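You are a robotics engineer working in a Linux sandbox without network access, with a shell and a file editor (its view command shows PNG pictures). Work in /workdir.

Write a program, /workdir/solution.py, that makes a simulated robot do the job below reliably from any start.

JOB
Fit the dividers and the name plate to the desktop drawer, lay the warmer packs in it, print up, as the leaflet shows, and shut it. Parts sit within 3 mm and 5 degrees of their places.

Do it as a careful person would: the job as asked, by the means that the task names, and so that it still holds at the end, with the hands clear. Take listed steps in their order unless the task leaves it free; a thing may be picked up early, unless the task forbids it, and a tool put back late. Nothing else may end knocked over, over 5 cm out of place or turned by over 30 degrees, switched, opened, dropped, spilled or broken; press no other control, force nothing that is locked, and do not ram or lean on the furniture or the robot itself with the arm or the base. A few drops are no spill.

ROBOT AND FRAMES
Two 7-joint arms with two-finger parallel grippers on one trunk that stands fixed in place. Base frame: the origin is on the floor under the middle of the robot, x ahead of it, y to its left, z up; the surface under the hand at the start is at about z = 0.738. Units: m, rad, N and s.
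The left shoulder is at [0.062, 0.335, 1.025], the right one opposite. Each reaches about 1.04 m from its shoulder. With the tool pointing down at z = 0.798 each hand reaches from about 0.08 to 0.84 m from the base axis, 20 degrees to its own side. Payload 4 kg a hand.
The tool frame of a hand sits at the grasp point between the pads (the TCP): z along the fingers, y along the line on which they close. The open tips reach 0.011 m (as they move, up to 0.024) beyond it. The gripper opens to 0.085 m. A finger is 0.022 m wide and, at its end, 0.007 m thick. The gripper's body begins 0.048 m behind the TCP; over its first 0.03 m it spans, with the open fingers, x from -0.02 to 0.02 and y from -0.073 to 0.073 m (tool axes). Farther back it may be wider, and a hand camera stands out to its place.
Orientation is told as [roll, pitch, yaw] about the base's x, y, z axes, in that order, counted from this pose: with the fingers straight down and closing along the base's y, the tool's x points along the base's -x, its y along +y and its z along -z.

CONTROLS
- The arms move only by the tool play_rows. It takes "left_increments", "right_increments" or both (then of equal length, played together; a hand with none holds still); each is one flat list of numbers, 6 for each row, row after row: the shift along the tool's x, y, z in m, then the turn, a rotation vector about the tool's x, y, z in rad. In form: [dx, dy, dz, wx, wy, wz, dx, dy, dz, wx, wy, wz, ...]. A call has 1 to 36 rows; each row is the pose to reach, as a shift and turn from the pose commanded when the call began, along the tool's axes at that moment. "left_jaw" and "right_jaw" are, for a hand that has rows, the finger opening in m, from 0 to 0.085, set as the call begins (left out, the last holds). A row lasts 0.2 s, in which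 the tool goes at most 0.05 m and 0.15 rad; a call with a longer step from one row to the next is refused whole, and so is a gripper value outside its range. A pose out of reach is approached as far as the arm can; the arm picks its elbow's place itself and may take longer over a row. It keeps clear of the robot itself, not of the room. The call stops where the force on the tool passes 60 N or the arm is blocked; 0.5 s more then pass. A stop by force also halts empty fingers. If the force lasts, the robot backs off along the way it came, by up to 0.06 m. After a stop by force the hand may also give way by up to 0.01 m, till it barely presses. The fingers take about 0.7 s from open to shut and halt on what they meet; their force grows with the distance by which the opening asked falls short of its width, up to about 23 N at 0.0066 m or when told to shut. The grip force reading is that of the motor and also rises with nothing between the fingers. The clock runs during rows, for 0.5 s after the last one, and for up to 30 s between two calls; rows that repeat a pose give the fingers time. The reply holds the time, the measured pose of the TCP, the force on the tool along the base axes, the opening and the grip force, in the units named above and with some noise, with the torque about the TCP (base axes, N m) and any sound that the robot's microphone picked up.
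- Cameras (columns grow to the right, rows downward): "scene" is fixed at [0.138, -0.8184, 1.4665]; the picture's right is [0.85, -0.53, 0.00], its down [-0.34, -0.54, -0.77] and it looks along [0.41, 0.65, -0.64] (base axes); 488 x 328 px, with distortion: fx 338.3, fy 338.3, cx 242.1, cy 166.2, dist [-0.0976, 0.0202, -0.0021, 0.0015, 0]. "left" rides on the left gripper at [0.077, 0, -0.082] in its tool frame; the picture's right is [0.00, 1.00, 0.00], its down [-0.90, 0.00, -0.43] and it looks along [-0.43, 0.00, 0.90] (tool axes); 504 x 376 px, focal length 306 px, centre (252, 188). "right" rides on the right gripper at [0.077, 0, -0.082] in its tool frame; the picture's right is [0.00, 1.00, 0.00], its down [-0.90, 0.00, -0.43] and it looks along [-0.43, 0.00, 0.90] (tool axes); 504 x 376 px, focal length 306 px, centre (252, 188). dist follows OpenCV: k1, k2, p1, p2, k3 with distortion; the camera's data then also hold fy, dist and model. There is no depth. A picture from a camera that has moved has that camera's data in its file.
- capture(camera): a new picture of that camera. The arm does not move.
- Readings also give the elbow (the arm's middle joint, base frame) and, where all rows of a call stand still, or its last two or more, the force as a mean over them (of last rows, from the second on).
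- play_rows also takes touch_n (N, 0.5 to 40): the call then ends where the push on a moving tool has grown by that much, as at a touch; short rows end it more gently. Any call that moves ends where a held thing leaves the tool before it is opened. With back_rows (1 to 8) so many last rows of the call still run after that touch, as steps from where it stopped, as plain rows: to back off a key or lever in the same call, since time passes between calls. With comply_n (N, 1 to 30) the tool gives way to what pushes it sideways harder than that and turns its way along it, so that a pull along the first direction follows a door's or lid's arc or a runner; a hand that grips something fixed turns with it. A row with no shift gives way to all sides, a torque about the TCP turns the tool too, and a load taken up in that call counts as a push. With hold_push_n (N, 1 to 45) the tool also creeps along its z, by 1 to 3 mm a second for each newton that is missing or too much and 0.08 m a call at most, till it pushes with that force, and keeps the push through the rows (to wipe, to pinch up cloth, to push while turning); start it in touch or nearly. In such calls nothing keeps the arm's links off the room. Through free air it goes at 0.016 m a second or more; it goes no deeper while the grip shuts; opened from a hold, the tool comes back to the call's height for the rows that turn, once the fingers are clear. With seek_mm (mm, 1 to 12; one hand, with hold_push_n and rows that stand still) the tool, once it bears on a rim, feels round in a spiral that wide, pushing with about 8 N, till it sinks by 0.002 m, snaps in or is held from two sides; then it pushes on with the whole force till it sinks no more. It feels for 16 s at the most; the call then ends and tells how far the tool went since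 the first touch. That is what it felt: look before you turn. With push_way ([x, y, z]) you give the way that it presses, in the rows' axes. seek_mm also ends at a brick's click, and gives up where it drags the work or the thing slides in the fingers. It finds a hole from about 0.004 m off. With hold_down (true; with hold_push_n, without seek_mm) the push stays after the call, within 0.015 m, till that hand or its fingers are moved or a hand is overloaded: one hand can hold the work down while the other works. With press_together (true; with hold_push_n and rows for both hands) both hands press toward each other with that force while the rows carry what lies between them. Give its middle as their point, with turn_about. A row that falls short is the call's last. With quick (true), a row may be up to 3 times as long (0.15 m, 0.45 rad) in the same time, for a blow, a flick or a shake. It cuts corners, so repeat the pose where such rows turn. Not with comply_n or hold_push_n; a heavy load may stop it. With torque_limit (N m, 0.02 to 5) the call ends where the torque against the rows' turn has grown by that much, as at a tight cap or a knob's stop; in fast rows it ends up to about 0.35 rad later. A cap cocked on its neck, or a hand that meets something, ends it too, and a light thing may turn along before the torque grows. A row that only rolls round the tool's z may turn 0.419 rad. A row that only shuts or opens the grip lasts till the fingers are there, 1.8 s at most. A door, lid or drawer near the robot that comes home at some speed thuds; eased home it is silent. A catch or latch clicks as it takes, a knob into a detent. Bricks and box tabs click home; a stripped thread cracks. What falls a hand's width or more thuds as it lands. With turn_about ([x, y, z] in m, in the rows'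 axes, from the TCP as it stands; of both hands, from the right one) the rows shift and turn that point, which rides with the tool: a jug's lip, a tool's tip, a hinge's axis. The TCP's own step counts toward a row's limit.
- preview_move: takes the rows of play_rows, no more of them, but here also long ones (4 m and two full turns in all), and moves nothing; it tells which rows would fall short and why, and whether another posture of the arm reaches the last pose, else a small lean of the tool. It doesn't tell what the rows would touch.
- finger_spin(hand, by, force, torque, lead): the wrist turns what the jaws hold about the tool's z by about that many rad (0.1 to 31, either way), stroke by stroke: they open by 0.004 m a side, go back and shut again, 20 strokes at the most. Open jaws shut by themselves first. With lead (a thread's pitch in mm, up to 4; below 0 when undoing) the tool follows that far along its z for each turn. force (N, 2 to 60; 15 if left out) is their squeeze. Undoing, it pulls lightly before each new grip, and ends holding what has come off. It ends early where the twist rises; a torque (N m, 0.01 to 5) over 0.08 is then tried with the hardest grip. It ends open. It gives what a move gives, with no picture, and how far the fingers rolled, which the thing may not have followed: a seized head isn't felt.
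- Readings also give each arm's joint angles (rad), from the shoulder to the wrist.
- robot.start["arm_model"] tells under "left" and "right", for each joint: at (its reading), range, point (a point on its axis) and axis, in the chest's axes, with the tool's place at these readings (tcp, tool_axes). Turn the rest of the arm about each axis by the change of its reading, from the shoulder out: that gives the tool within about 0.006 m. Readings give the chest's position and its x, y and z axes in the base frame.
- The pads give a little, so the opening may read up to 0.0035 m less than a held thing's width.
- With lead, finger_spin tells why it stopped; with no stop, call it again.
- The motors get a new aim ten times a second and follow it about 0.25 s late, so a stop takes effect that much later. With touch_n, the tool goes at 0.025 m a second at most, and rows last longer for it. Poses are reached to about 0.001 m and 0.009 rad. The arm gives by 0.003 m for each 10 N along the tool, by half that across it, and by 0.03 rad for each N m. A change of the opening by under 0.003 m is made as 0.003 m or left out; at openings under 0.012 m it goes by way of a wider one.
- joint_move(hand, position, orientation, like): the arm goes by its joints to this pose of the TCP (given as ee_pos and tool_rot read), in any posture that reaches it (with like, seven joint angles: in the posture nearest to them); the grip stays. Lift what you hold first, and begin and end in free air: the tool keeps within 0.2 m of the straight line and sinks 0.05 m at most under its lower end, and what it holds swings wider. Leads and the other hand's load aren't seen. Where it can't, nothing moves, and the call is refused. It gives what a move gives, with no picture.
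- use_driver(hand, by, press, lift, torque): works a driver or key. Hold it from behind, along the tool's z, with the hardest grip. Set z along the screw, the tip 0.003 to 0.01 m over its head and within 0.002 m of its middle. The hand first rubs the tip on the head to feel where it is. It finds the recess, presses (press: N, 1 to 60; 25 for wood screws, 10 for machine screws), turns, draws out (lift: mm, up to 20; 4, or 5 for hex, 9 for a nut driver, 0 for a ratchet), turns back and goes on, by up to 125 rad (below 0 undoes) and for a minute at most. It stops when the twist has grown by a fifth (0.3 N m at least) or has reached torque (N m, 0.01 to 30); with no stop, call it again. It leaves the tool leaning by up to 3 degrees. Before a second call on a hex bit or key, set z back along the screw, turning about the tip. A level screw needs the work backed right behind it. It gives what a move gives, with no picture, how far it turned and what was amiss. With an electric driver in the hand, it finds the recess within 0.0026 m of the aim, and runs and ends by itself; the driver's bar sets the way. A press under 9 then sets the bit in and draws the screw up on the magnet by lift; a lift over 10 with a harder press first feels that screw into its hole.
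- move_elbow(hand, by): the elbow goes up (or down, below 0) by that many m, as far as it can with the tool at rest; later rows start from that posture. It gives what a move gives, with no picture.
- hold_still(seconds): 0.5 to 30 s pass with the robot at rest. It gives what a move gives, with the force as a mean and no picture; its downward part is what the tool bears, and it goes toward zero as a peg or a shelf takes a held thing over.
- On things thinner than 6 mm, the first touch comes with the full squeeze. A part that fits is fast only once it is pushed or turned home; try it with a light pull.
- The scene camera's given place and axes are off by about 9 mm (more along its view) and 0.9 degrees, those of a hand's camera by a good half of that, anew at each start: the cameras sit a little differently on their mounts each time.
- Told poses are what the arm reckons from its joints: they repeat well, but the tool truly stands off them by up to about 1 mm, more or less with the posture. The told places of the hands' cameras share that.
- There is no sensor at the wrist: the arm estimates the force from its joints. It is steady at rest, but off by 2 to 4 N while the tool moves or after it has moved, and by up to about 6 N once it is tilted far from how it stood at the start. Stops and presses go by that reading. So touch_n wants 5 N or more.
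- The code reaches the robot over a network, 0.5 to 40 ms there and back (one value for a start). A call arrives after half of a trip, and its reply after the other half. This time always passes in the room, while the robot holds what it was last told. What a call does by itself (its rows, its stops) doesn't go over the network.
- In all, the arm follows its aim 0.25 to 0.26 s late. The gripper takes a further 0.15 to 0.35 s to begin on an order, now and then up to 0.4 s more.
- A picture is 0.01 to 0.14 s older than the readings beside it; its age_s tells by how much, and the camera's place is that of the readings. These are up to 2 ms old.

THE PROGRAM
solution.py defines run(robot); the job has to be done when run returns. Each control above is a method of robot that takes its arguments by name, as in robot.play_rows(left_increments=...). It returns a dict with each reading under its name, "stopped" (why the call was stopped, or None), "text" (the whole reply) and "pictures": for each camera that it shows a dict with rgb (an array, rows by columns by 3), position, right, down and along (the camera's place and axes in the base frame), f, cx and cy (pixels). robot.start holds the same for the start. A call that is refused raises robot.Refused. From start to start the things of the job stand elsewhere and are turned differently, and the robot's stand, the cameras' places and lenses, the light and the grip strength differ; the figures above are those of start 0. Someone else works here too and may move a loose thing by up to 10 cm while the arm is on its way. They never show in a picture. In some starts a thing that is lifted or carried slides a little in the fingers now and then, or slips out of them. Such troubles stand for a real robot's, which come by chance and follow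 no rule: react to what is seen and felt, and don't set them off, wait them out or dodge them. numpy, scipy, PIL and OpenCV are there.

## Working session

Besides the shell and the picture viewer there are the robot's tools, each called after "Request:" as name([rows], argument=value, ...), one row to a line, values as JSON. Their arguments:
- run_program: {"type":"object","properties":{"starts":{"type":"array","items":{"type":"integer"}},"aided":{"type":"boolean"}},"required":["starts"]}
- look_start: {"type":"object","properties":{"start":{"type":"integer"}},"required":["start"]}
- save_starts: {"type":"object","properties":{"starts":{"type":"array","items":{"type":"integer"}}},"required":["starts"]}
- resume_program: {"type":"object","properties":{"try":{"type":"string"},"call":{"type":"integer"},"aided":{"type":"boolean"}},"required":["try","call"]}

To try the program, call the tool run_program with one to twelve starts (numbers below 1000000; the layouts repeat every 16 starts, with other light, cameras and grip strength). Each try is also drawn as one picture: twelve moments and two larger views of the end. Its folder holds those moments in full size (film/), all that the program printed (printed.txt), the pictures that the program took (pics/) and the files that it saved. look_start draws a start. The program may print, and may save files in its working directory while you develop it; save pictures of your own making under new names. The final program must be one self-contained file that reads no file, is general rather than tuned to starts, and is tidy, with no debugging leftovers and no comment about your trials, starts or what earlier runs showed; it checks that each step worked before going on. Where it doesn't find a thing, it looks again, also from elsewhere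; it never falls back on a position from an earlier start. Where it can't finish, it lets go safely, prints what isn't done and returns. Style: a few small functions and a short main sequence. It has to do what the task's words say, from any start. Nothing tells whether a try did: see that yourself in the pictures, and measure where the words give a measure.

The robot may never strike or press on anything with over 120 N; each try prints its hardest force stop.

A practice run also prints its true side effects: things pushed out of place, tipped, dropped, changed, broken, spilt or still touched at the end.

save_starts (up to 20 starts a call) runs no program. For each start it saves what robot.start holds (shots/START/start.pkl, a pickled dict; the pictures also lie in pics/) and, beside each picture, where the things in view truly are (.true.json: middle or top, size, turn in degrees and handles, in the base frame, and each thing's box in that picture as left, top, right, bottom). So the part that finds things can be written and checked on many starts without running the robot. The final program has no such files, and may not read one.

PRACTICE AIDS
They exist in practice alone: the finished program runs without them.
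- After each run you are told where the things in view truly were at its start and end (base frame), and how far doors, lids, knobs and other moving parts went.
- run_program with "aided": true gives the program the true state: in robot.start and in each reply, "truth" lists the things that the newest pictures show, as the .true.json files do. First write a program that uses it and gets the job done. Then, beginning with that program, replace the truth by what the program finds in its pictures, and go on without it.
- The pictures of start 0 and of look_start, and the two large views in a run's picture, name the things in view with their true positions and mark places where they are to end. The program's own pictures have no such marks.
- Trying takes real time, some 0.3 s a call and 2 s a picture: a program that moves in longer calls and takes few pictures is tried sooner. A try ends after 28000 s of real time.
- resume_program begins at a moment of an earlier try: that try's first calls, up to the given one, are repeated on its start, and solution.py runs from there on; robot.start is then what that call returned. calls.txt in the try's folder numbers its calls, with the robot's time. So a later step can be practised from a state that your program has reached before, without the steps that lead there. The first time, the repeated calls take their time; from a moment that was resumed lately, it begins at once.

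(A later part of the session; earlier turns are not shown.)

Request:
run_program(starts=[79,80])

```text
start 79: the program ran to its end; ended at 827 s after 476 calls; force stops 0; side effects: none; picture: runs/056_start79/film.png
truly, at the start (base frame, m): long divider middle [0.718, 0.28, 0.763], turned -15.0 degrees; short divider middle [0.65, 0.335, 0.763], turned -15.0 degrees; short divider middle [0.659, 0.369, 0.763], turned -15.0 degrees; short divider middle [0.669, 0.402, 0.763], turned -15.0 degrees; name plate middle [0.809, 0.348, 0.765], turned -105.0 degrees; foot warmer pack middle [0.436, -0.201, 0.757], turned -102.0 degrees; foot warmer pack middle [0.501, -0.31, 0.757], turned -103.0 degrees; foot warmer pack middle [0.59, -0.334, 0.757], turned 78.0 degrees; foot warmer pack middle [0.702, -0.274, 0.757], turned -101.0 degrees; hand warmer pack middle [0.412, -0.286, 0.757], turned -109.0 degrees; hand warmer pack middle [0.524, -0.225, 0.757], turned 73.0 degrees; hand warmer pack middle [0.613, -0.249, 0.757], turned -108.0 degrees; hand warmer pack middle [0.679, -0.359, 0.757], turned -107.0 degrees; desktop drawer middle [0.563, 0.05, 0.768], slid to 0.1891 (shut 0.0, open 0.2); warmer tray middle [0.557, -0.28, 0.746], turned -105.0 degrees
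truly, at the end (base frame, m): long divider middle [0.781, -0.003, 0.774], turned -104.0 degrees; short divider middle [0.782, -0.003, 0.774], turned -14.0 degrees; short divider middle [0.76, -0.09, 0.774], turned -14.0 degrees; name plate middle [0.64, -0.092, 0.785], turned 77.0 degrees; foot warmer pack middle [0.798, -0.146, 0.768], turned -104.0 degrees; foot warmer pack middle [0.818, -0.058, 0.768], turned -104.0 degrees; foot warmer pack middle [0.839, 0.029, 0.768], turned 76.0 degrees; hand warmer pack middle [0.702, -0.123, 0.768], turned -104.0 degrees; hand warmer pack middle [0.724, -0.035, 0.768], turned 76.0 degrees; warmer tray middle [0.557, -0.28, 0.746], turned -105.0 degrees; divider tray middle [0.734, 0.338, 0.75], turned -106.0 degrees
truly, parts that move: desktop drawer slides from 0 (shut) to 200 (open) mm: 189.1 at the start, -0 to 200 on the way, 0 at the end
While trying to lay a hand warmer pack: it slipped out of the fingers.

start 80: the program ran to its end; ended at 793 s after 459 calls; force stops 0; side effects: none; picture: runs/056_start80/film.png
truly, at the start (base frame, m): long divider middle [0.632, 0.156, 0.754], turned -13.0 degrees; short divider middle [0.562, 0.209, 0.754], turned -13.0 degrees; short divider middle [0.57, 0.243, 0.754], turned -13.0 degrees; short divider middle [0.578, 0.277, 0.754], turned -13.0 degrees; name plate middle [0.721, 0.228, 0.756], turned -103.0 degrees; foot warmer pack middle [0.4, -0.358, 0.748], turned -101.0 degrees; foot warmer pack middle [0.469, -0.465, 0.748], turned -102.0 degrees; foot warmer pack middle [0.559, -0.486, 0.748], turned 79.0 degrees; foot warmer pack middle [0.669, -0.422, 0.748], turned -100.0 degrees; hand warmer pack middle [0.38, -0.443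, 0.748], turned -108.0 degrees; hand warmer pack middle [0.49, -0.379, 0.748], turned 74.0 degrees; hand warmer pack middle [0.579, -0.401, 0.748], turned -107.0 degrees; hand warmer pack middle [0.648, -0.508, 0.748], turned -106.0 degrees; desktop drawer middle [0.519, -0.104, 0.76], slid to 0.1881 (shut 0.0, open 0.2); warmer tray middle [0.524, -0.433, 0.737], turned -104.0 degrees; divider tray middle [0.646, 0.215, 0.741], turned -103.0 degrees
truly, at the end (base frame, m): name plate middle [0.601, -0.242, 0.776], turned 78.0 degrees; warmer tray middle [0.524, -0.433, 0.737], turned -104.0 degrees; divider tray middle [0.646, 0.215, 0.741], turned -103.0 degrees
truly, parts that move: desktop drawer slides from 0 (shut) to 200 (open) mm: 188.1 at the start, -0 to 200 on the way, 0 at the end
```

View /workdir/runs/056_start79/film.png

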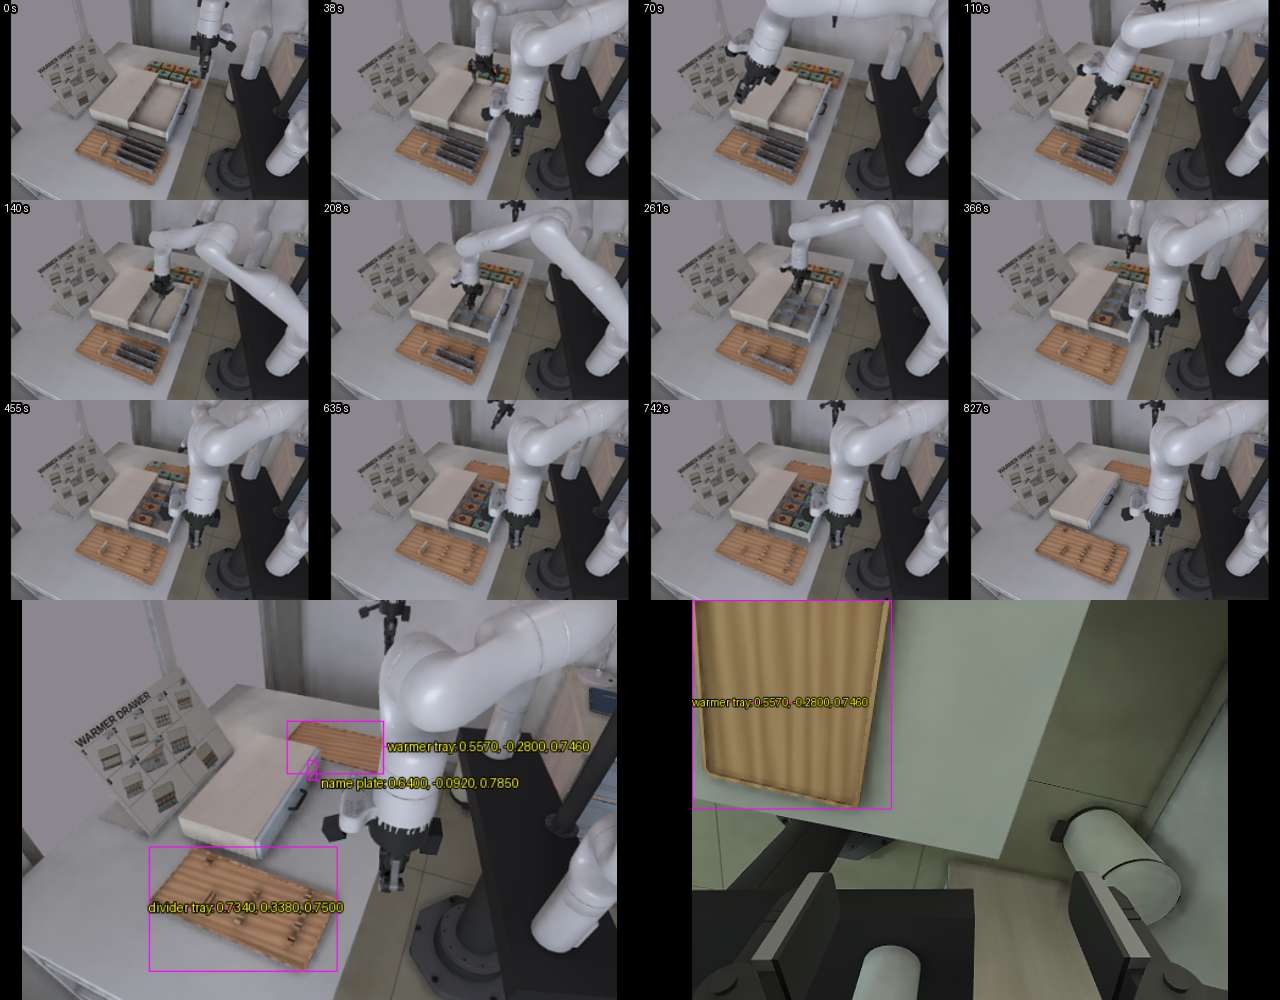

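View /workdir/my/leaf.png

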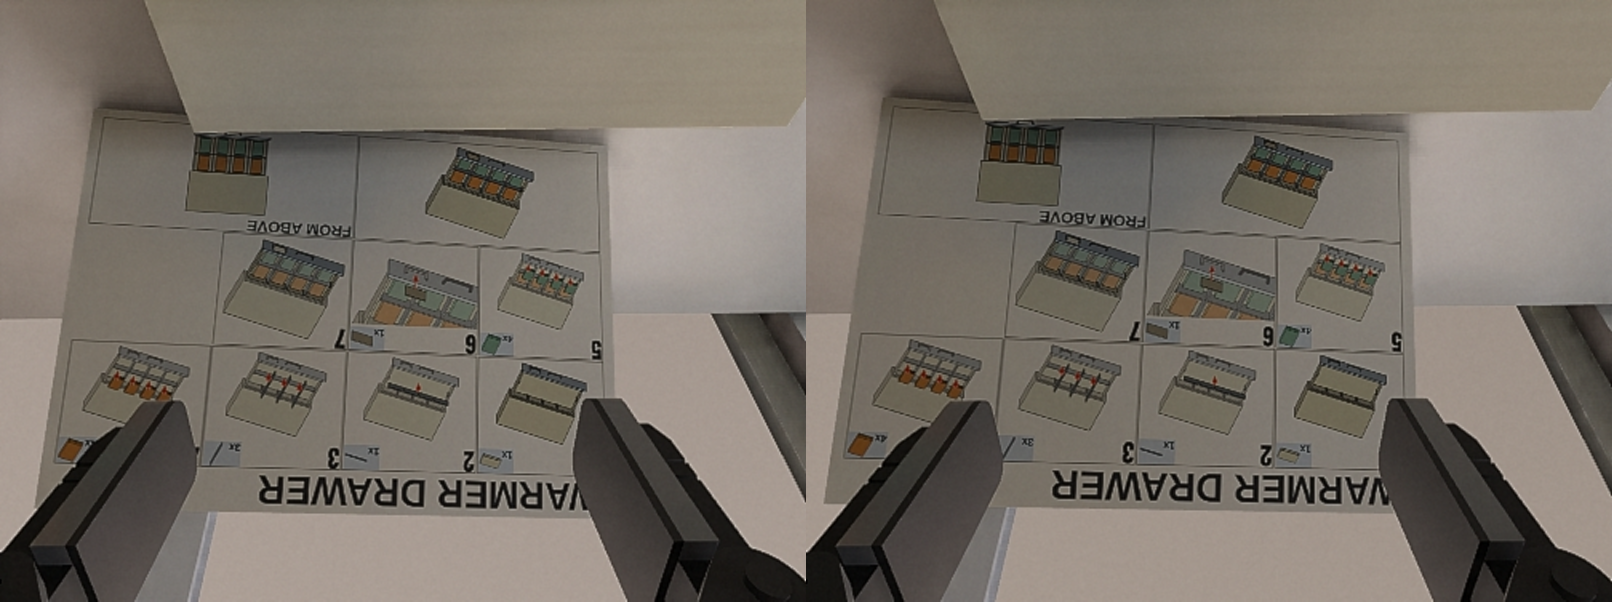

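Request:
run_program(starts=[81,82,83,84,85,86,87,88,89,90,91,92])

```text
start 81: the program ran to its end; ended at 988 s after 575 calls; force stops 0; side effects: none; picture: runs/057_start81/film.png
truly, at the start (base frame, m): long divider middle [0.7, 0.279, 0.755], turned -6.0 degrees; short divider middle [0.624, 0.322, 0.755], turned -6.0 degrees; short divider middle [0.627, 0.356, 0.755], turned -6.0 degrees; short divider middle [0.631, 0.391, 0.755], turned -6.0 degrees; name plate middle [0.779, 0.362, 0.757], turned -96.0 degrees; foot warmer pack middle [0.442, -0.261, 0.749], turned -96.0 degrees; foot warmer pack middle [0.52, -0.362, 0.749], turned -97.0 degrees; foot warmer pack middle [0.611, -0.375, 0.749], turned 84.0 degrees; foot warmer pack middle [0.715, -0.302, 0.749], turned -95.0 degrees; hand warmer pack middle [0.429, -0.348, 0.749], turned -103.0 degrees; hand warmer pack middle [0.533, -0.275, 0.749], turned 79.0 degrees; hand warmer pack middle [0.624, -0.288, 0.749], turned -102.0 degrees; hand warmer pack middle [0.702, -0.389, 0.749], turned -101.0 degrees; desktop drawer middle [0.54, 0.008, 0.761], slid to 0.1945 (shut 0.0, open 0.2); warmer tray middle [0.572, -0.325, 0.738], turned -99.0 degrees
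truly, at the end (base frame, m): long divider middle [0.767, -0.026, 0.766], turned -99.0 degrees; short divider middle [0.781, 0.064, 0.766], turned -9.0 degrees; short divider middle [0.767, -0.026, 0.766], turned -9.0 degrees; short divider middle [0.754, -0.114, 0.766], turned -9.0 degrees; name plate middle [0.635, -0.127, 0.777], turned 81.0 degrees; foot warmer pack middle [0.796, -0.166, 0.76], turned -99.0 degrees; foot warmer pack middle [0.809, -0.077, 0.76], turned -99.0 degrees; foot warmer pack middle [0.823, 0.012, 0.76], turned 81.0 degrees; hand warmer pack middle [0.7, -0.152, 0.76], turned -99.0 degrees; hand warmer pack middle [0.714, -0.063, 0.76], turned 81.0 degrees; hand warmer pack middle [0.727, 0.027, 0.76], turned -99.0 degrees; warmer tray middle [0.572, -0.325, 0.738], turned -99.0 degrees; divider tray middle [0.706, 0.339, 0.742], turned -96.0 degrees
truly, parts that move: desktop drawer slides from 0 (shut) to 200 (open) mm: 194.5 at the start, -0 to 200 on the way, 0 at the end
While trying to fit the long divider: it slipped out of the fingers.
While trying to fit the short divider: it slipped out of the fingers.
While trying to lay a foot warmer pack: it slipped out of the fingers.
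While trying to lay a hand warmer pack: the hand warmer pack is not where it was.

start 82: the program ran to its end; ended at 769 s after 443 calls; force stops 0; side effects: none; picture: runs/057_start82/film.png
truly, at the start (base frame, m): long divider middle [0.598, 0.297, 0.753], turned 17.0 degrees; short divider middle [0.511, 0.307, 0.753], turned 17.0 degrees; short divider middle [0.501, 0.341, 0.753], turned 17.0 degrees; short divider middle [0.49, 0.374, 0.753], turned 17.0 degrees; name plate middle [0.638, 0.404, 0.755], turned -73.0 degrees; foot warmer pack middle [0.49, -0.309, 0.747], turned -82.0 degrees; foot warmer pack middle [0.588, -0.39, 0.747], turned -83.0 degrees; foot warmer pack middle [0.68, -0.383, 0.747], turned 98.0 degrees; foot warmer pack middle [0.765, -0.288, 0.747], turned -81.0 degrees; hand warmer pack middle [0.497, -0.397, 0.747], turned -89.0 degrees; hand warmer pack middle [0.581, -0.302, 0.747], turned 93.0 degrees; hand warmer pack middle [0.673, -0.295, 0.747], turned -88.0 degrees; hand warmer pack middle [0.772, -0.375, 0.747], turned -87.0 degrees; desktop drawer middle [0.509, -0.01, 0.758], slid to 0.2 (shut 0.0, open 0.2); warmer tray middle [0.631, -0.342, 0.736], turned -85.0 degrees; divider tray middle [0.58, 0.355, 0.74], turned -73.0 degrees
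truly, at the end (base frame, m): name plate middle [0.64, -0.116, 0.775], turned -84.0 degrees; divider tray middle [0.58, 0.355, 0.74], turned -73.0 degrees; warmer tray middle [0.631, -0.342, 0.736], turned -85.0 degrees
truly, parts that move: desktop drawer slides from 0 (shut) to 200 (open) mm: 200 at the start, -0 to 200 on the way, 0 at the end

start 83: the program ran to its end; ended at 783 s after 451 calls; force stops 0; side effects: none; picture: runs/057_start83/film.png
truly, at the start (base frame, m): long divider middle [0.566, 0.344, 0.765], turned -5.0 degrees; short divider middle [0.49, 0.387, 0.765], turned -5.0 degrees; short divider middle [0.493, 0.421, 0.765], turned -5.0 degrees; short divider middle [0.497, 0.456, 0.765], turned -5.0 degrees; name plate middle [0.645, 0.427, 0.767], turned -95.0 degrees; foot warmer pack middle [0.447, -0.261, 0.759], turned -82.0 degrees; foot warmer pack middle [0.546, -0.341, 0.759], turned -83.0 degrees; foot warmer pack middle [0.638, -0.333, 0.759], turned 98.0 degrees; foot warmer pack middle [0.722, -0.238, 0.759], turned -81.0 degrees; hand warmer pack middle [0.443, -0.336, 0.759], turned -83.0 degrees; hand warmer pack middle [0.539, -0.253, 0.759], turned 93.0 degrees; hand warmer pack middle [0.63, -0.246, 0.759], turned -88.0 degrees; hand warmer pack middle [0.73, -0.326, 0.759], turned -87.0 degrees; desktop drawer middle [0.5, 0.043, 0.77], slid to 0.1782 (shut 0.0, open 0.2); warmer tray middle [0.588, -0.293, 0.748], turned -85.0 degrees; desktop drawer unit middle [0.719, 0.056, 0.779], turned -86.0 degrees
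truly, at the end (base frame, m): long divider middle [0.713, 0.056, 0.776], turned -86.0 degrees; short divider middle [0.708, 0.146, 0.776], turned 4.0 degrees; short divider middle [0.713, 0.056, 0.776], turned 4.0 degrees; short divider middle [0.719, -0.034, 0.776], turned 4.0 degrees; name plate middle [0.605, -0.071, 0.787], turned 93.0 degrees; foot warmer pack middle [0.77, -0.077, 0.77], turned -86.0 degrees; foot warmer pack middle [0.766, 0.014, 0.77], turned -87.0 degrees; foot warmer pack middle [0.76, 0.104, 0.77], turned 93.0 degrees; hand warmer pack middle [0.673, -0.082, 0.77], turned -87.0 degrees; hand warmer pack middle [0.669, 0.009, 0.77], turned 93.0 degrees; hand warmer pack middle [0.663, 0.098, 0.77], turned -86.0 degrees; divider tray middle [0.572, 0.404, 0.752], turned -95.0 degrees; warmer tray middle [0.588, -0.293, 0.748], turned -85.0 degrees
truly, parts that move: desktop drawer slides from 0 (shut) to 200 (open) mm: 178.2 at the start, -0 to 200 on the way, 0 at the end

start 84: the program ran to its end; ended at 810 s after 476 calls; force stops 0; side effects: none; picture: runs/057_start84/film.png
truly, at the start (base frame, m): long divider middle [0.541, 0.336, 0.761], turned 17.0 degrees; short divider middle [0.454, 0.347, 0.761], turned 17.0 degrees; short divider middle [0.444, 0.38, 0.761], turned 17.0 degrees; short divider middle [0.434, 0.414, 0.761], turned 17.0 degrees; name plate middle [0.583, 0.442, 0.763], turned -73.0 degrees; foot warmer pack middle [0.508, -0.24, 0.755], turned -71.0 degrees; foot warmer pack middle [0.62, -0.299, 0.755], turned -72.0 degrees; foot warmer pack middle [0.709, -0.274, 0.755], turned 109.0 degrees; foot warmer pack middle [0.773, -0.165, 0.755], turned -70.0 degrees;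 hand warmer pack middle [0.532, -0.324, 0.755], turned -78.0 degrees; hand warmer pack middle [0.596, -0.215, 0.755], turned 104.0 degrees; hand warmer pack middle [0.685, -0.19, 0.755], turned -77.0 degrees; hand warmer pack middle [0.797, -0.249, 0.755], turned -76.0 degrees; desktop drawer middle [0.5, 0.061, 0.767], slid to 0.1853 (shut 0.0, open 0.2); divider tray middle [0.524, 0.393, 0.748], turned -73.0 degrees; desktop drawer unit middle [0.719, 0.117, 0.775], turned -76.0 degrees
truly, at the end (base frame, m): name plate middle [0.631, -0.029, 0.783], turned -76.0 degrees; divider tray middle [0.524, 0.393, 0.748], turned -73.0 degrees; warmer tray middle [0.653, -0.245, 0.744], turned -74.0 degrees
truly, parts that move: desktop drawer slides from 0 (shut) to 200 (open) mm: 185.3 at the start, -0 to 200 on the way, 0 at the end
While trying to lay a hand warmer pack: it slipped out of the fingers.

start 85: the program ran to its end; ended at 783 s after 448 calls; force stops 0; side effects: none; picture: runs/057_start85/film.png
truly, at the start (base frame, m): long divider middle [0.538, 0.266, 0.769], turned -3.0 degrees; short divider middle [0.461, 0.306, 0.769], turned -3.0 degrees; short divider middle [0.463, 0.341, 0.769], turned -3.0 degrees; short divider middle [0.465, 0.376, 0.769], turned -3.0 degrees; name plate middle [0.614, 0.352, 0.771], turned -93.0 degrees; foot warmer pack middle [0.453, -0.324, 0.763], turned -84.0 degrees; foot warmer pack middle [0.55, -0.407, 0.763], turned -85.0 degrees; foot warmer pack middle [0.642, -0.401, 0.763], turned 96.0 degrees; foot warmer pack middle [0.729, -0.308, 0.763], turned -83.0 degrees; hand warmer pack middle [0.458, -0.412, 0.763], turned -91.0 degrees; hand warmer pack middle [0.545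, -0.319, 0.763], turned 91.0 degrees; hand warmer pack middle [0.637, -0.313, 0.763], turned -90.0 degrees; hand warmer pack middle [0.734, -0.396, 0.763], turned -89.0 degrees; desktop drawer middle [0.498, -0.04, 0.774], slid to 0.1907 (shut 0.0, open 0.2); divider tray middle [0.542, 0.326, 0.756], turned -93.0 degrees; warmer tray middle [0.593, -0.36, 0.752], turned -87.0 degrees
truly, at the end (base frame, m): name plate middle [0.614, -0.154, 0.791], turned 93.0 degrees; divider tray middle [0.542, 0.327, 0.756], turned -93.0 degrees; warmer tray middle [0.593, -0.36, 0.752], turned -87.0 degrees
truly, parts that move: desktop drawer slides from 0 (shut) to 200 (open) mm: 190.7 at the start, -0 to 200 on the way, 0 at the end

start 86: the program ran to its end; ended at 890 s after 507 calls; force stops 0; side effects: none; picture: runs/057_start86/film.png
truly, at the start (base frame, m): long divider middle [0.61, 0.303, 0.763], turned -6.0 degrees; short divider middle [0.534, 0.347, 0.763], turned -6.0 degrees; short divider middle [0.538, 0.381, 0.763], turned -6.0 degrees; short divider middle [0.542, 0.416, 0.763], turned -6.0 degrees; name plate middle [0.689, 0.385, 0.765], turned -96.0 degrees; foot warmer pack middle [0.432, -0.317, 0.757], turned -85.0 degrees; foot warmer pack middle [0.527, -0.402, 0.757], turned -86.0 degrees; foot warmer pack middle [0.619, -0.399, 0.757], turned 95.0 degrees; foot warmer pack middle [0.708, -0.308, 0.757], turned -84.0 degrees; hand warmer pack middle [0.435, -0.405, 0.757], turned -92.0 degrees; hand warmer pack middle [0.524, -0.314, 0.757], turned 90.0 degrees; hand warmer pack middle [0.616, -0.311, 0.757], turned -91.0 degrees; hand warmer pack middle [0.711, -0.396, 0.757], turned -90.0 degrees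; warmer tray middle [0.571, -0.357, 0.746], turned -88.0 degrees; desktop drawer middle [0.508, -0.002, 0.769], slid to 0.1807 (shut 0.0, open 0.2); desktop drawer unit middle [0.73, -0.004, 0.777], turned -91.0 degrees
truly, at the end (base frame, m): long divider middle [0.724, -0.004, 0.774], turned -91.0 degrees; short divider middle [0.725, 0.086, 0.774], turned -1.0 degrees; short divider middle [0.724, -0.004, 0.774], turned -1.0 degrees; short divider middle [0.724, -0.094, 0.774], turned -1.0 degrees; name plate middle [0.607, -0.123, 0.785], turned 89.0 degrees; foot warmer pack middle [0.771, -0.14, 0.768], turned -91.0 degrees; foot warmer pack middle [0.773, -0.05, 0.768], turned -91.0 degrees; foot warmer pack middle [0.773, 0.041, 0.768], turned 89.0 degrees; hand warmer pack middle [0.675, -0.139, 0.768], turned -91.0 degrees; hand warmer pack middle [0.676, -0.049, 0.768], turned 89.0 degrees; hand warmer pack middle [0.677, 0.041, 0.768], turned -90.0 degrees; warmer tray middle [0.572, -0.357, 0.746], turned -88.0 degrees; divider tray middle [0.617, 0.367, 0.75], turned -96.0 degrees
truly, parts that move: desktop drawer slides from 0 (shut) to 200 (open) mm: 180.7 at the start, -0 to 200 on the way, 0 at the end
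While trying to fit the long divider: it slipped out of the fingers.
While trying to lay a foot warmer pack: the foot warmer pack is not where it was.

start 87: the program ran to its end; ended at 761 s after 447 calls; force stops 0; side effects: none; picture: runs/057_start87/film.png
truly, at the start (base frame, m): long divider middle [0.586, 0.401, 0.756], turned 11.0 degrees; short divider middle [0.501, 0.42, 0.756], turned 11.0 degrees; short divider middle [0.495, 0.455, 0.756], turned 11.0 degrees; short divider middle [0.489, 0.489, 0.756], turned 11.0 degrees; name plate middle [0.639, 0.502, 0.758], turned -79.0 degrees; foot warmer pack middle [0.504, -0.173, 0.75], turned -82.0 degrees; foot warmer pack middle [0.604, -0.251, 0.75], turned -83.0 degrees; foot warmer pack middle [0.696, -0.243, 0.75], turned 98.0 degrees; foot warmer pack middle [0.779, -0.146, 0.75], turned -81.0 degrees; hand warmer pack middle [0.513, -0.26, 0.75], turned -89.0 degrees; hand warmer pack middle [0.596, -0.164, 0.75], turned 93.0 degrees; hand warmer pack middle [0.687, -0.155, 0.75], turned -88.0 degrees; hand warmer pack middle [0.787, -0.234, 0.75], turned -87.0 degrees; desktop drawer middle [0.536, 0.115, 0.761], slid to 0.1945 (shut 0.0, open 0.2); divider tray middle [0.575, 0.459, 0.743], turned -79.0 degrees; warmer tray middle [0.646, -0.203, 0.739], turned -85.0 degrees
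truly, at the end (base frame, m): long divider middle [0.765, 0.139, 0.767], turned -84.0 degrees; short divider middle [0.756, 0.228, 0.767], turned 6.0 degrees; short divider middle [0.765, 0.139, 0.767], turned 6.0 degrees; short divider middle [0.774, 0.05, 0.767], turned 6.0 degrees; name plate middle [0.662, 0.008, 0.778], turned 96.0 degrees; foot warmer pack middle [0.828, 0.009, 0.761], turned -85.0 degrees; foot warmer pack middle [0.818, 0.099, 0.761], turned -84.0 degrees; foot warmer pack middle [0.809, 0.188, 0.761], turned 95.0 degrees; hand warmer pack middle [0.731, -0.001, 0.761], turned -84.0 degrees; hand warmer pack middle [0.722, 0.089, 0.761], turned 96.0 degrees; hand warmer pack middle [0.713, 0.179, 0.761], turned -84.0 degrees; divider tray middle [0.575, 0.459, 0.743], turned -79.0 degrees; warmer tray middle [0.646, -0.203, 0.739], turned -85.0 degrees
truly, parts that move: desktop drawer slides from 0 (shut) to 200 (open) mm: 194.5 at the start, 0 to 200 on the way, 0 at the end

start 88: the program ran to its end; ended at 894 s after 528 calls; force stops 0; side effects: none; picture: runs/057_start88/film.png
truly, at the start (base frame, m): long divider middle [0.576, 0.434, 0.769], turned 10.0 degrees; short divider middle [0.491, 0.454, 0.769], turned 10.0 degrees; short divider middle [0.485, 0.488, 0.769], turned 10.0 degrees; short divider middle [0.479, 0.523, 0.769], turned 10.0 degrees; name plate middle [0.629, 0.535, 0.771], turned -80.0 degrees; foot warmer pack middle [0.531, -0.14, 0.763], turned -76.0 degrees; foot warmer pack middle [0.637, -0.209, 0.763], turned -77.0 degrees; foot warmer pack middle [0.728, -0.192, 0.763], turned 104.0 degrees; foot warmer pack middle [0.802, -0.089, 0.763], turned -75.0 degrees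; hand warmer pack middle [0.547, -0.226, 0.763], turned -83.0 degrees; hand warmer pack middle [0.621, -0.123, 0.763], turned 99.0 degrees; hand warmer pack middle [0.712, -0.106, 0.763], turned -82.0 degrees; hand warmer pack middle [0.818, -0.175, 0.763], turned -81.0 degrees; desktop drawer middle [0.536, 0.151, 0.774], slid to 0.1882 (shut 0.0, open 0.2); divider tray middle [0.566, 0.493, 0.756], turned -80.0 degrees; desktop drawer unit middle [0.76, 0.198, 0.783], turned -78.0 degrees
truly, at the end (base frame, m): long divider middle [0.559, 0.157, 0.78], turned -78.0 degrees; short divider middle [0.54, 0.245, 0.78], turned 12.0 degrees; short divider middle [0.56, 0.157, 0.78], turned 12.0 degrees; short divider middle [0.577, 0.069, 0.78], turned 12.0 degrees; foot warmer pack middle [0.635, 0.035, 0.774], turned -78.0 degrees; foot warmer pack middle [0.615, 0.122, 0.774], turned -78.0 degrees; foot warmer pack middle [0.598, 0.21, 0.774], turned 102.0 degrees; foot warmer pack middle [0.58, 0.3, 0.774], turned -78.0 degrees; hand warmer pack middle [0.521, 0.103, 0.774], turned -78.0 degrees; hand warmer pack middle [0.595, -0.04, 0.775], turned -80.0 degrees; hand warmer pack middle [0.503, 0.191, 0.774], turned -78.0 degrees; hand warmer pack middle [0.483, 0.28, 0.774], turned -78.0 degrees; divider tray middle [0.566, 0.493, 0.756], turned -80.0 degrees; desktop drawer middle [0.524, 0.149, 0.774], slid to 0.1999 (shut 0.0, open 0.2)
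truly, parts that move: desktop drawer slides from 0 (shut) to 200 (open) mm: 188.2 at the start, 188.2 to 200 on the way, 199.9 at the end
While trying to lay a foot warmer pack: it slipped out of the fingers.
While trying to lay a hand warmer pack: it slipped out of the fingers.
While trying to lay a hand warmer pack: it slipped out of the fingers.
While trying to lay a hand warmer pack: no hand warmer pack is to be seen.
While trying to lay a hand warmer pack: no hand warmer pack is to be seen.
While trying to lay a hand warmer pack: no hand warmer pack is to be seen.
While trying to lay a hand warmer pack: no hand warmer pack is to be seen.
While trying to lay a hand warmer pack: no hand warmer pack is to be seen.
While trying to lay a hand warmer pack: no hand warmer pack is to be seen.
While trying to lay a hand warmer pack: no hand warmer pack is to be seen.
While trying to lay a hand warmer pack: no hand warmer pack is to be seen.
Not done: lay a hand warmer pack, fit the name plate, check the packs, press the dividers home, shut the drawer.

start 89: the program ran to its end; ended at 847 s after 483 calls; force stops 0; side effects: none; picture: runs/057_start89/film.png
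truly, at the start (base frame, m): long divider middle [0.678, 0.258, 0.761], turned -8.0 degrees; short divider middle [0.603, 0.303, 0.761], turned -8.0 degrees; short divider middle [0.608, 0.338, 0.761], turned -8.0 degrees; short divider middle [0.612, 0.373, 0.761], turned -8.0 degrees; name plate middle [0.759, 0.338, 0.763], turned -98.0 degrees; foot warmer pack middle [0.414, -0.236, 0.755], turned -98.0 degrees; foot warmer pack middle [0.487, -0.34, 0.755], turned -99.0 degrees; foot warmer pack middle [0.577, -0.358, 0.755], turned 82.0 degrees; foot warmer pack middle [0.789, -0.298, 0.749], turned 167.0 degrees; hand warmer pack middle [0.397, -0.322, 0.755], turned -105.0 degrees; hand warmer pack middle [0.504, -0.254, 0.755], turned 77.0 degrees; hand warmer pack middle [0.594, -0.272, 0.755], turned -104.0 degrees; hand warmer pack middle [0.794, -0.436, 0.749], turned 6.0 degrees; warmer tray middle [0.541, -0.306, 0.744], turned -101.0 degrees; desktop drawer middle [0.534, 0.018, 0.766], slid to 0.1789 (shut 0.0, open 0.2)
truly, at the end (base frame, m): long divider middle [0.745, -0.019, 0.772], turned -100.0 degrees; short divider middle [0.76, 0.07, 0.772], turned -10.0 degrees; short divider middle [0.745, -0.019, 0.772], turned -10.0 degrees; short divider middle [0.729, -0.107, 0.772], turned -10.0 degrees; name plate middle [0.61, -0.117, 0.783], turned 80.0 degrees; foot warmer pack middle [0.772, -0.161, 0.766], turned -100.0 degrees; foot warmer pack middle [0.785, -0.072, 0.766], turned -100.0 degrees; foot warmer pack middle [0.802, 0.017, 0.766], turned 80.0 degrees; hand warmer pack middle [0.69, -0.055, 0.766], turned -100.0 degrees; hand warmer pack middle [0.675, -0.144, 0.766], turned 80.0 degrees; warmer tray middle [0.541,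 -0.306, 0.744], turned -101.0 degrees; divider tray middle [0.686, 0.317, 0.748], turned -98.0 degrees
truly, parts that move: desktop drawer slides from 0 (shut) to 200 (open) mm: 178.9 at the start, -0 to 200 on the way, 0 at the end

start 90: the program ran to its end; ended at 742 s after 434 calls; force stops 0; side effects: none; picture: runs/057_start90/film.png
truly, at the start (base frame, m): long divider middle [0.601, 0.25, 0.759], turned -9.0 degrees; short divider middle [0.528, 0.297, 0.759], turned -9.0 degrees; short divider middle [0.533, 0.332, 0.759], turned -9.0 degrees; short divider middle [0.539, 0.366, 0.759], turned -9.0 degrees; name plate middle [0.684, 0.328, 0.761], turned -99.0 degrees; foot warmer pack middle [0.392, -0.274, 0.753], turned -93.0 degrees; foot warmer pack middle [0.474, -0.372, 0.753], turned -94.0 degrees; foot warmer pack middle [0.565, -0.382, 0.753], turned 87.0 degrees; foot warmer pack middle [0.666, -0.304, 0.753], turned -92.0 degrees; hand warmer pack middle [0.382, -0.362, 0.753], turned -100.0 degrees; hand warmer pack middle [0.483, -0.284, 0.753], turned 82.0 degrees; hand warmer pack middle [0.575, -0.294, 0.753], turned -99.0 degrees; hand warmer pack middle [0.669, -0.377, 0.753], turned 84.0 degrees; warmer tray middle [0.524, -0.333, 0.742], turned -96.0 degrees; desktop drawer middle [0.48, 0.002, 0.765], slid to 0.2 (shut 0.0, open 0.2); divider tray middle [0.611, 0.309, 0.746], turned -99.0 degrees
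truly, at the end (base frame, m): long divider middle [0.713, -0.027, 0.77], turned -97.0 degrees; short divider middle [0.725, 0.063, 0.77], turned -7.0 degrees; short divider middle [0.713, -0.027, 0.77], turned -7.0 degrees; short divider middle [0.702, -0.116, 0.77], turned -7.0 degrees; name plate middle [0.583, -0.132, 0.781], turned 83.0 degrees; foot warmer pack middle [0.746, -0.168, 0.764], turned -97.0 degrees; foot warmer pack middle [0.757, -0.077, 0.764], turned -97.0 degrees; foot warmer pack middle [0.768, 0.011, 0.764], turned 83.0 degrees; hand warmer pack middle [0.649, -0.156, 0.764], turned -97.0 degrees; hand warmer pack middle [0.661, -0.065, 0.764], turned 83.0 degrees; hand warmer pack middle [0.671, 0.024, 0.764], turned -97.0 degrees; warmer tray middle [0.524, -0.333, 0.742], turned -96.0 degrees; divider tray middle [0.611, 0.31, 0.746], turned -99.0 degrees
truly, parts that move: desktop drawer slides from 0 (shut) to 200 (open) mm: 200 at the start, -0 to 200 on the way, 0 at the end

start 91: the program ran to its end; ended at 832 s after 483 calls; force stops 0; side effects: none; picture: runs/057_start91/film.png
truly, at the start (base frame, m): long divider middle [0.623, 0.322, 0.758], turned -14.0 degrees; short divider middle [0.555, 0.376, 0.758], turned -14.0 degrees; short divider middle [0.563, 0.41, 0.758], turned -14.0 degrees; short divider middle [0.572, 0.444, 0.758], turned -14.0 degrees; name plate middle [0.714, 0.392, 0.76], turned -104.0 degrees; foot warmer pack middle [0.389, -0.215, 0.752], turned -93.0 degrees; foot warmer pack middle [0.472, -0.312, 0.752], turned -94.0 degrees; foot warmer pack middle [0.564, -0.321, 0.752], turned 87.0 degrees; foot warmer pack middle [0.664, -0.243, 0.752], turned -92.0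 degrees; hand warmer pack middle [0.381, -0.303, 0.752], turned -100.0 degrees; hand warmer pack middle [0.481, -0.225, 0.752], turned 82.0 degrees; hand warmer pack middle [0.573, -0.234, 0.752], turned -99.0 degrees; hand warmer pack middle [0.752, -0.356, 0.749], turned -139.0 degrees; warmer tray middle [0.522, -0.273, 0.741], turned -96.0 degrees; desktop drawer middle [0.508, 0.061, 0.764], slid to 0.1774 (shut 0.0, open 0.2)
truly, at the end (base frame, m): long divider middle [0.718, 0.032, 0.769], turned -98.0 degrees; short divider middle [0.731, 0.121, 0.769], turned -8.0 degrees; short divider middle [0.718, 0.031, 0.769], turned -8.0 degrees; short divider middle [0.706, -0.058, 0.769], turned -8.0 degrees; name plate middle [0.587, -0.071, 0.78], turned 82.0 degrees; foot warmer pack middle [0.747, -0.11, 0.763], turned -98.0 degrees; foot warmer pack middle [0.761, -0.02, 0.763], turned -98.0 degrees; foot warmer pack middle [0.774, 0.069, 0.763], turned 82.0 degrees; hand warmer pack middle [0.665, -0.006, 0.763], turned -98.0 degrees; hand warmer pack middle [0.652, -0.096, 0.763], turned -98.0 degrees; warmer tray middle [0.522, -0.273, 0.741], turned -96.0 degrees; divider tray middle [0.638, 0.381, 0.745], turned -104.0 degrees
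truly, parts that move: desktop drawer slides from 0 (shut) to 200 (open) mm: 177.4 at the start, -0 to 200 on the way, 0 at the end
While trying to fit the short divider: it slipped out of the fingers.

start 92: the program ran to its end; ended at 789 s after 449 calls; force stops 0; side effects: none; picture: runs/057_start92/film.png
truly, at the start (base frame, m): long divider middle [0.592, 0.322, 0.754], turned 3.0 degrees; short divider middle [0.51, 0.354, 0.754], turned 3.0 degrees; short divider middle [0.509, 0.389, 0.754], turned 3.0 degrees; short divider middle [0.507, 0.424, 0.754], turned 3.0 degrees; name plate middle [0.658, 0.415, 0.756], turned -87.0 degrees; foot warmer pack middle [0.469, -0.246, 0.748], turned -87.0 degrees; foot warmer pack middle [0.562, -0.333, 0.748], turned -88.0 degrees; foot warmer pack middle [0.654, -0.333, 0.748], turned 93.0 degrees; foot warmer pack middle [0.745, -0.244, 0.748], turned -86.0 degrees; hand warmer pack middle [0.47, -0.334, 0.748], turned -94.0 degrees; hand warmer pack middle [0.561, -0.245, 0.748], turned 88.0 degrees; hand warmer pack middle [0.653, -0.245, 0.748], turned -93.0 degrees; hand warmer pack middle [0.746, -0.332, 0.748], turned -92.0 degrees; desktop drawer middle [0.519, 0.043, 0.759], slid to 0.1958 (shut 0.0, open 0.2); divider tray middle [0.589, 0.382, 0.741], turned -87.0 degrees; warmer tray middle [0.608, -0.289, 0.737], turned -90.0 degrees
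truly, at the end (base frame, m): long divider middle [0.75, 0.048, 0.765], turned -89.0 degrees; short divider middle [0.748, 0.137, 0.765], turned 1.0 degrees; short divider middle [0.75, 0.048, 0.765], turned 1.0 degrees; short divider middle [0.752, -0.043, 0.765], turned 1.0 degrees; name plate middle [0.637, -0.074, 0.776], turned 91.0 degrees; foot warmer pack middle [0.802, -0.086, 0.759], turned -89.0 degrees; foot warmer pack middle [0.8, 0.004, 0.759], turned -89.0 degrees; foot warmer pack middle [0.798, 0.093, 0.759], turned 91.0 degrees; hand warmer pack middle [0.705, -0.088, 0.759], turned -89.0 degrees; hand warmer pack middle [0.704, 0.001, 0.759], turned 91.0 degrees; hand warmer pack middle [0.702, 0.091, 0.759], turned -89.0 degrees; divider tray middle [0.589, 0.382, 0.741], turned -87.0 degrees; warmer tray middle [0.608, -0.289, 0.737], turned -90.0 degrees
truly, parts that move: desktop drawer slides from 0 (shut) to 200 (open) mm: 195.8 at the start, -0 to 200 on the way, 0 at the end
```

```bash
cd /workdir && cp solution.py keep_v057.py; ls runs/057_start88/pics | grep png | tail -70 | tr '\n' ' '; echo; sed -n 330,400p runs/057_start88/calls.txt | cut -c1-150
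```

```text
376_right.png 388_right.png 390_right.png 392_right.png 394_right.png 396_right.png 399_right.png 401_right.png 410_right.png 419_right.png 421_right.png 425_right.png 427_right.png 441_right.png 443_right.png 445_right.png 448_right.png 450_right.png 453_right.png 455_right.png 463_right.png 473_right.png 475_right.png 477_right.png 479_right.png 481_right.png 483_right.png 485_right.png 488_right.png 490_right.png 492_right.png 494_right.png 497_right.png 499_right.png 502_right.png 504_right.png 506_right.png 508_right.png 510_right.png 512_right.png 515_right.png 517_right.png 520_right.png 522_right.png 524_right.png 526_right.png 529_right.png 531_right.png 533_right.png 535_right.png 537_right.png 539_right.png 542_right.png 545_right.png 547_right.png 549_right.png 551_right.png 553_right.png 556_right.png 558_right.png 560_right.png 562_right.png 564_right.png 566_right.png 569_right.png 572_right.png 574_right.png 576_right.png 578_right.png 580_right.png 
330 558.4 s capture
331 560.3 s play_rows
332 560.3 s capture
333 562.0 s play_rows
334 563.8 s play_rows
335 565.8 s play_rows
336 567.4 s play_rows
337 568.5 s play_rows
338 570.6 s play_rows
339 572.1 s play_rows
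340 573.6 s play_rows
341 576.7 s play_rows
342 580.6 s play_rows
343 580.6 s capture
344 584.4 s play_rows
345 584.4 s capture
346 589.5 s play_rows
347 589.5 s capture
348 591.3 s play_rows
349 591.3 s capture
350 593.0 s play_rows
351 593.0 s capture
352 598.3 s play_rows
353 599.6 s play_rows
354 599.6 s capture
355 601.5 s play_rows
356 601.6 s capture
357 603.3 s play_rows
358 605.0 s play_rows
359 607.0 s play_rows
360 608.5 s play_rows
361 610.0 s play_rows
362 613.7 s play_rows
363 614.6 s play_rows
364 614.6 s capture
365 616.4 s play_rows
366 619.7 s play_rows
367 620.8 s play_rows
368 622.5 s play_rows
369 624.0 s play_rows
370 625.8 s play_rows
371 627.1 s play_rows
372 629.0 s play_rows
373 629.0 s capture
374 633.1 s play_rows
375 633.1 s capture
376 636.3 s play_rows
377 637.6 s play_rows
378 637.6 s capture
379 639.6 s play_rows
380 639.6 s capture
381 641.3 s play_rows
382 643.2 s play_rows
383 645.4 s play_rows
384 646.9 s play_rows
385 648.4 s play_rows
386 650.0 s play_rows
387 651.1 s play_rows
388 653.1 s play_rows
389 653.8 s play_rows
390 655.3 s play_rows
391 658.7 s play_rows
392 662.6 s play_rows
393 663.5 s play_rows
394 663.5 s capture
395 666.7 s play_rows
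396 666.7 s capture
397 670.1 s play_rows
398 670.1 s capture
399 671.6 s play_rows
400 671.6 s capture
```

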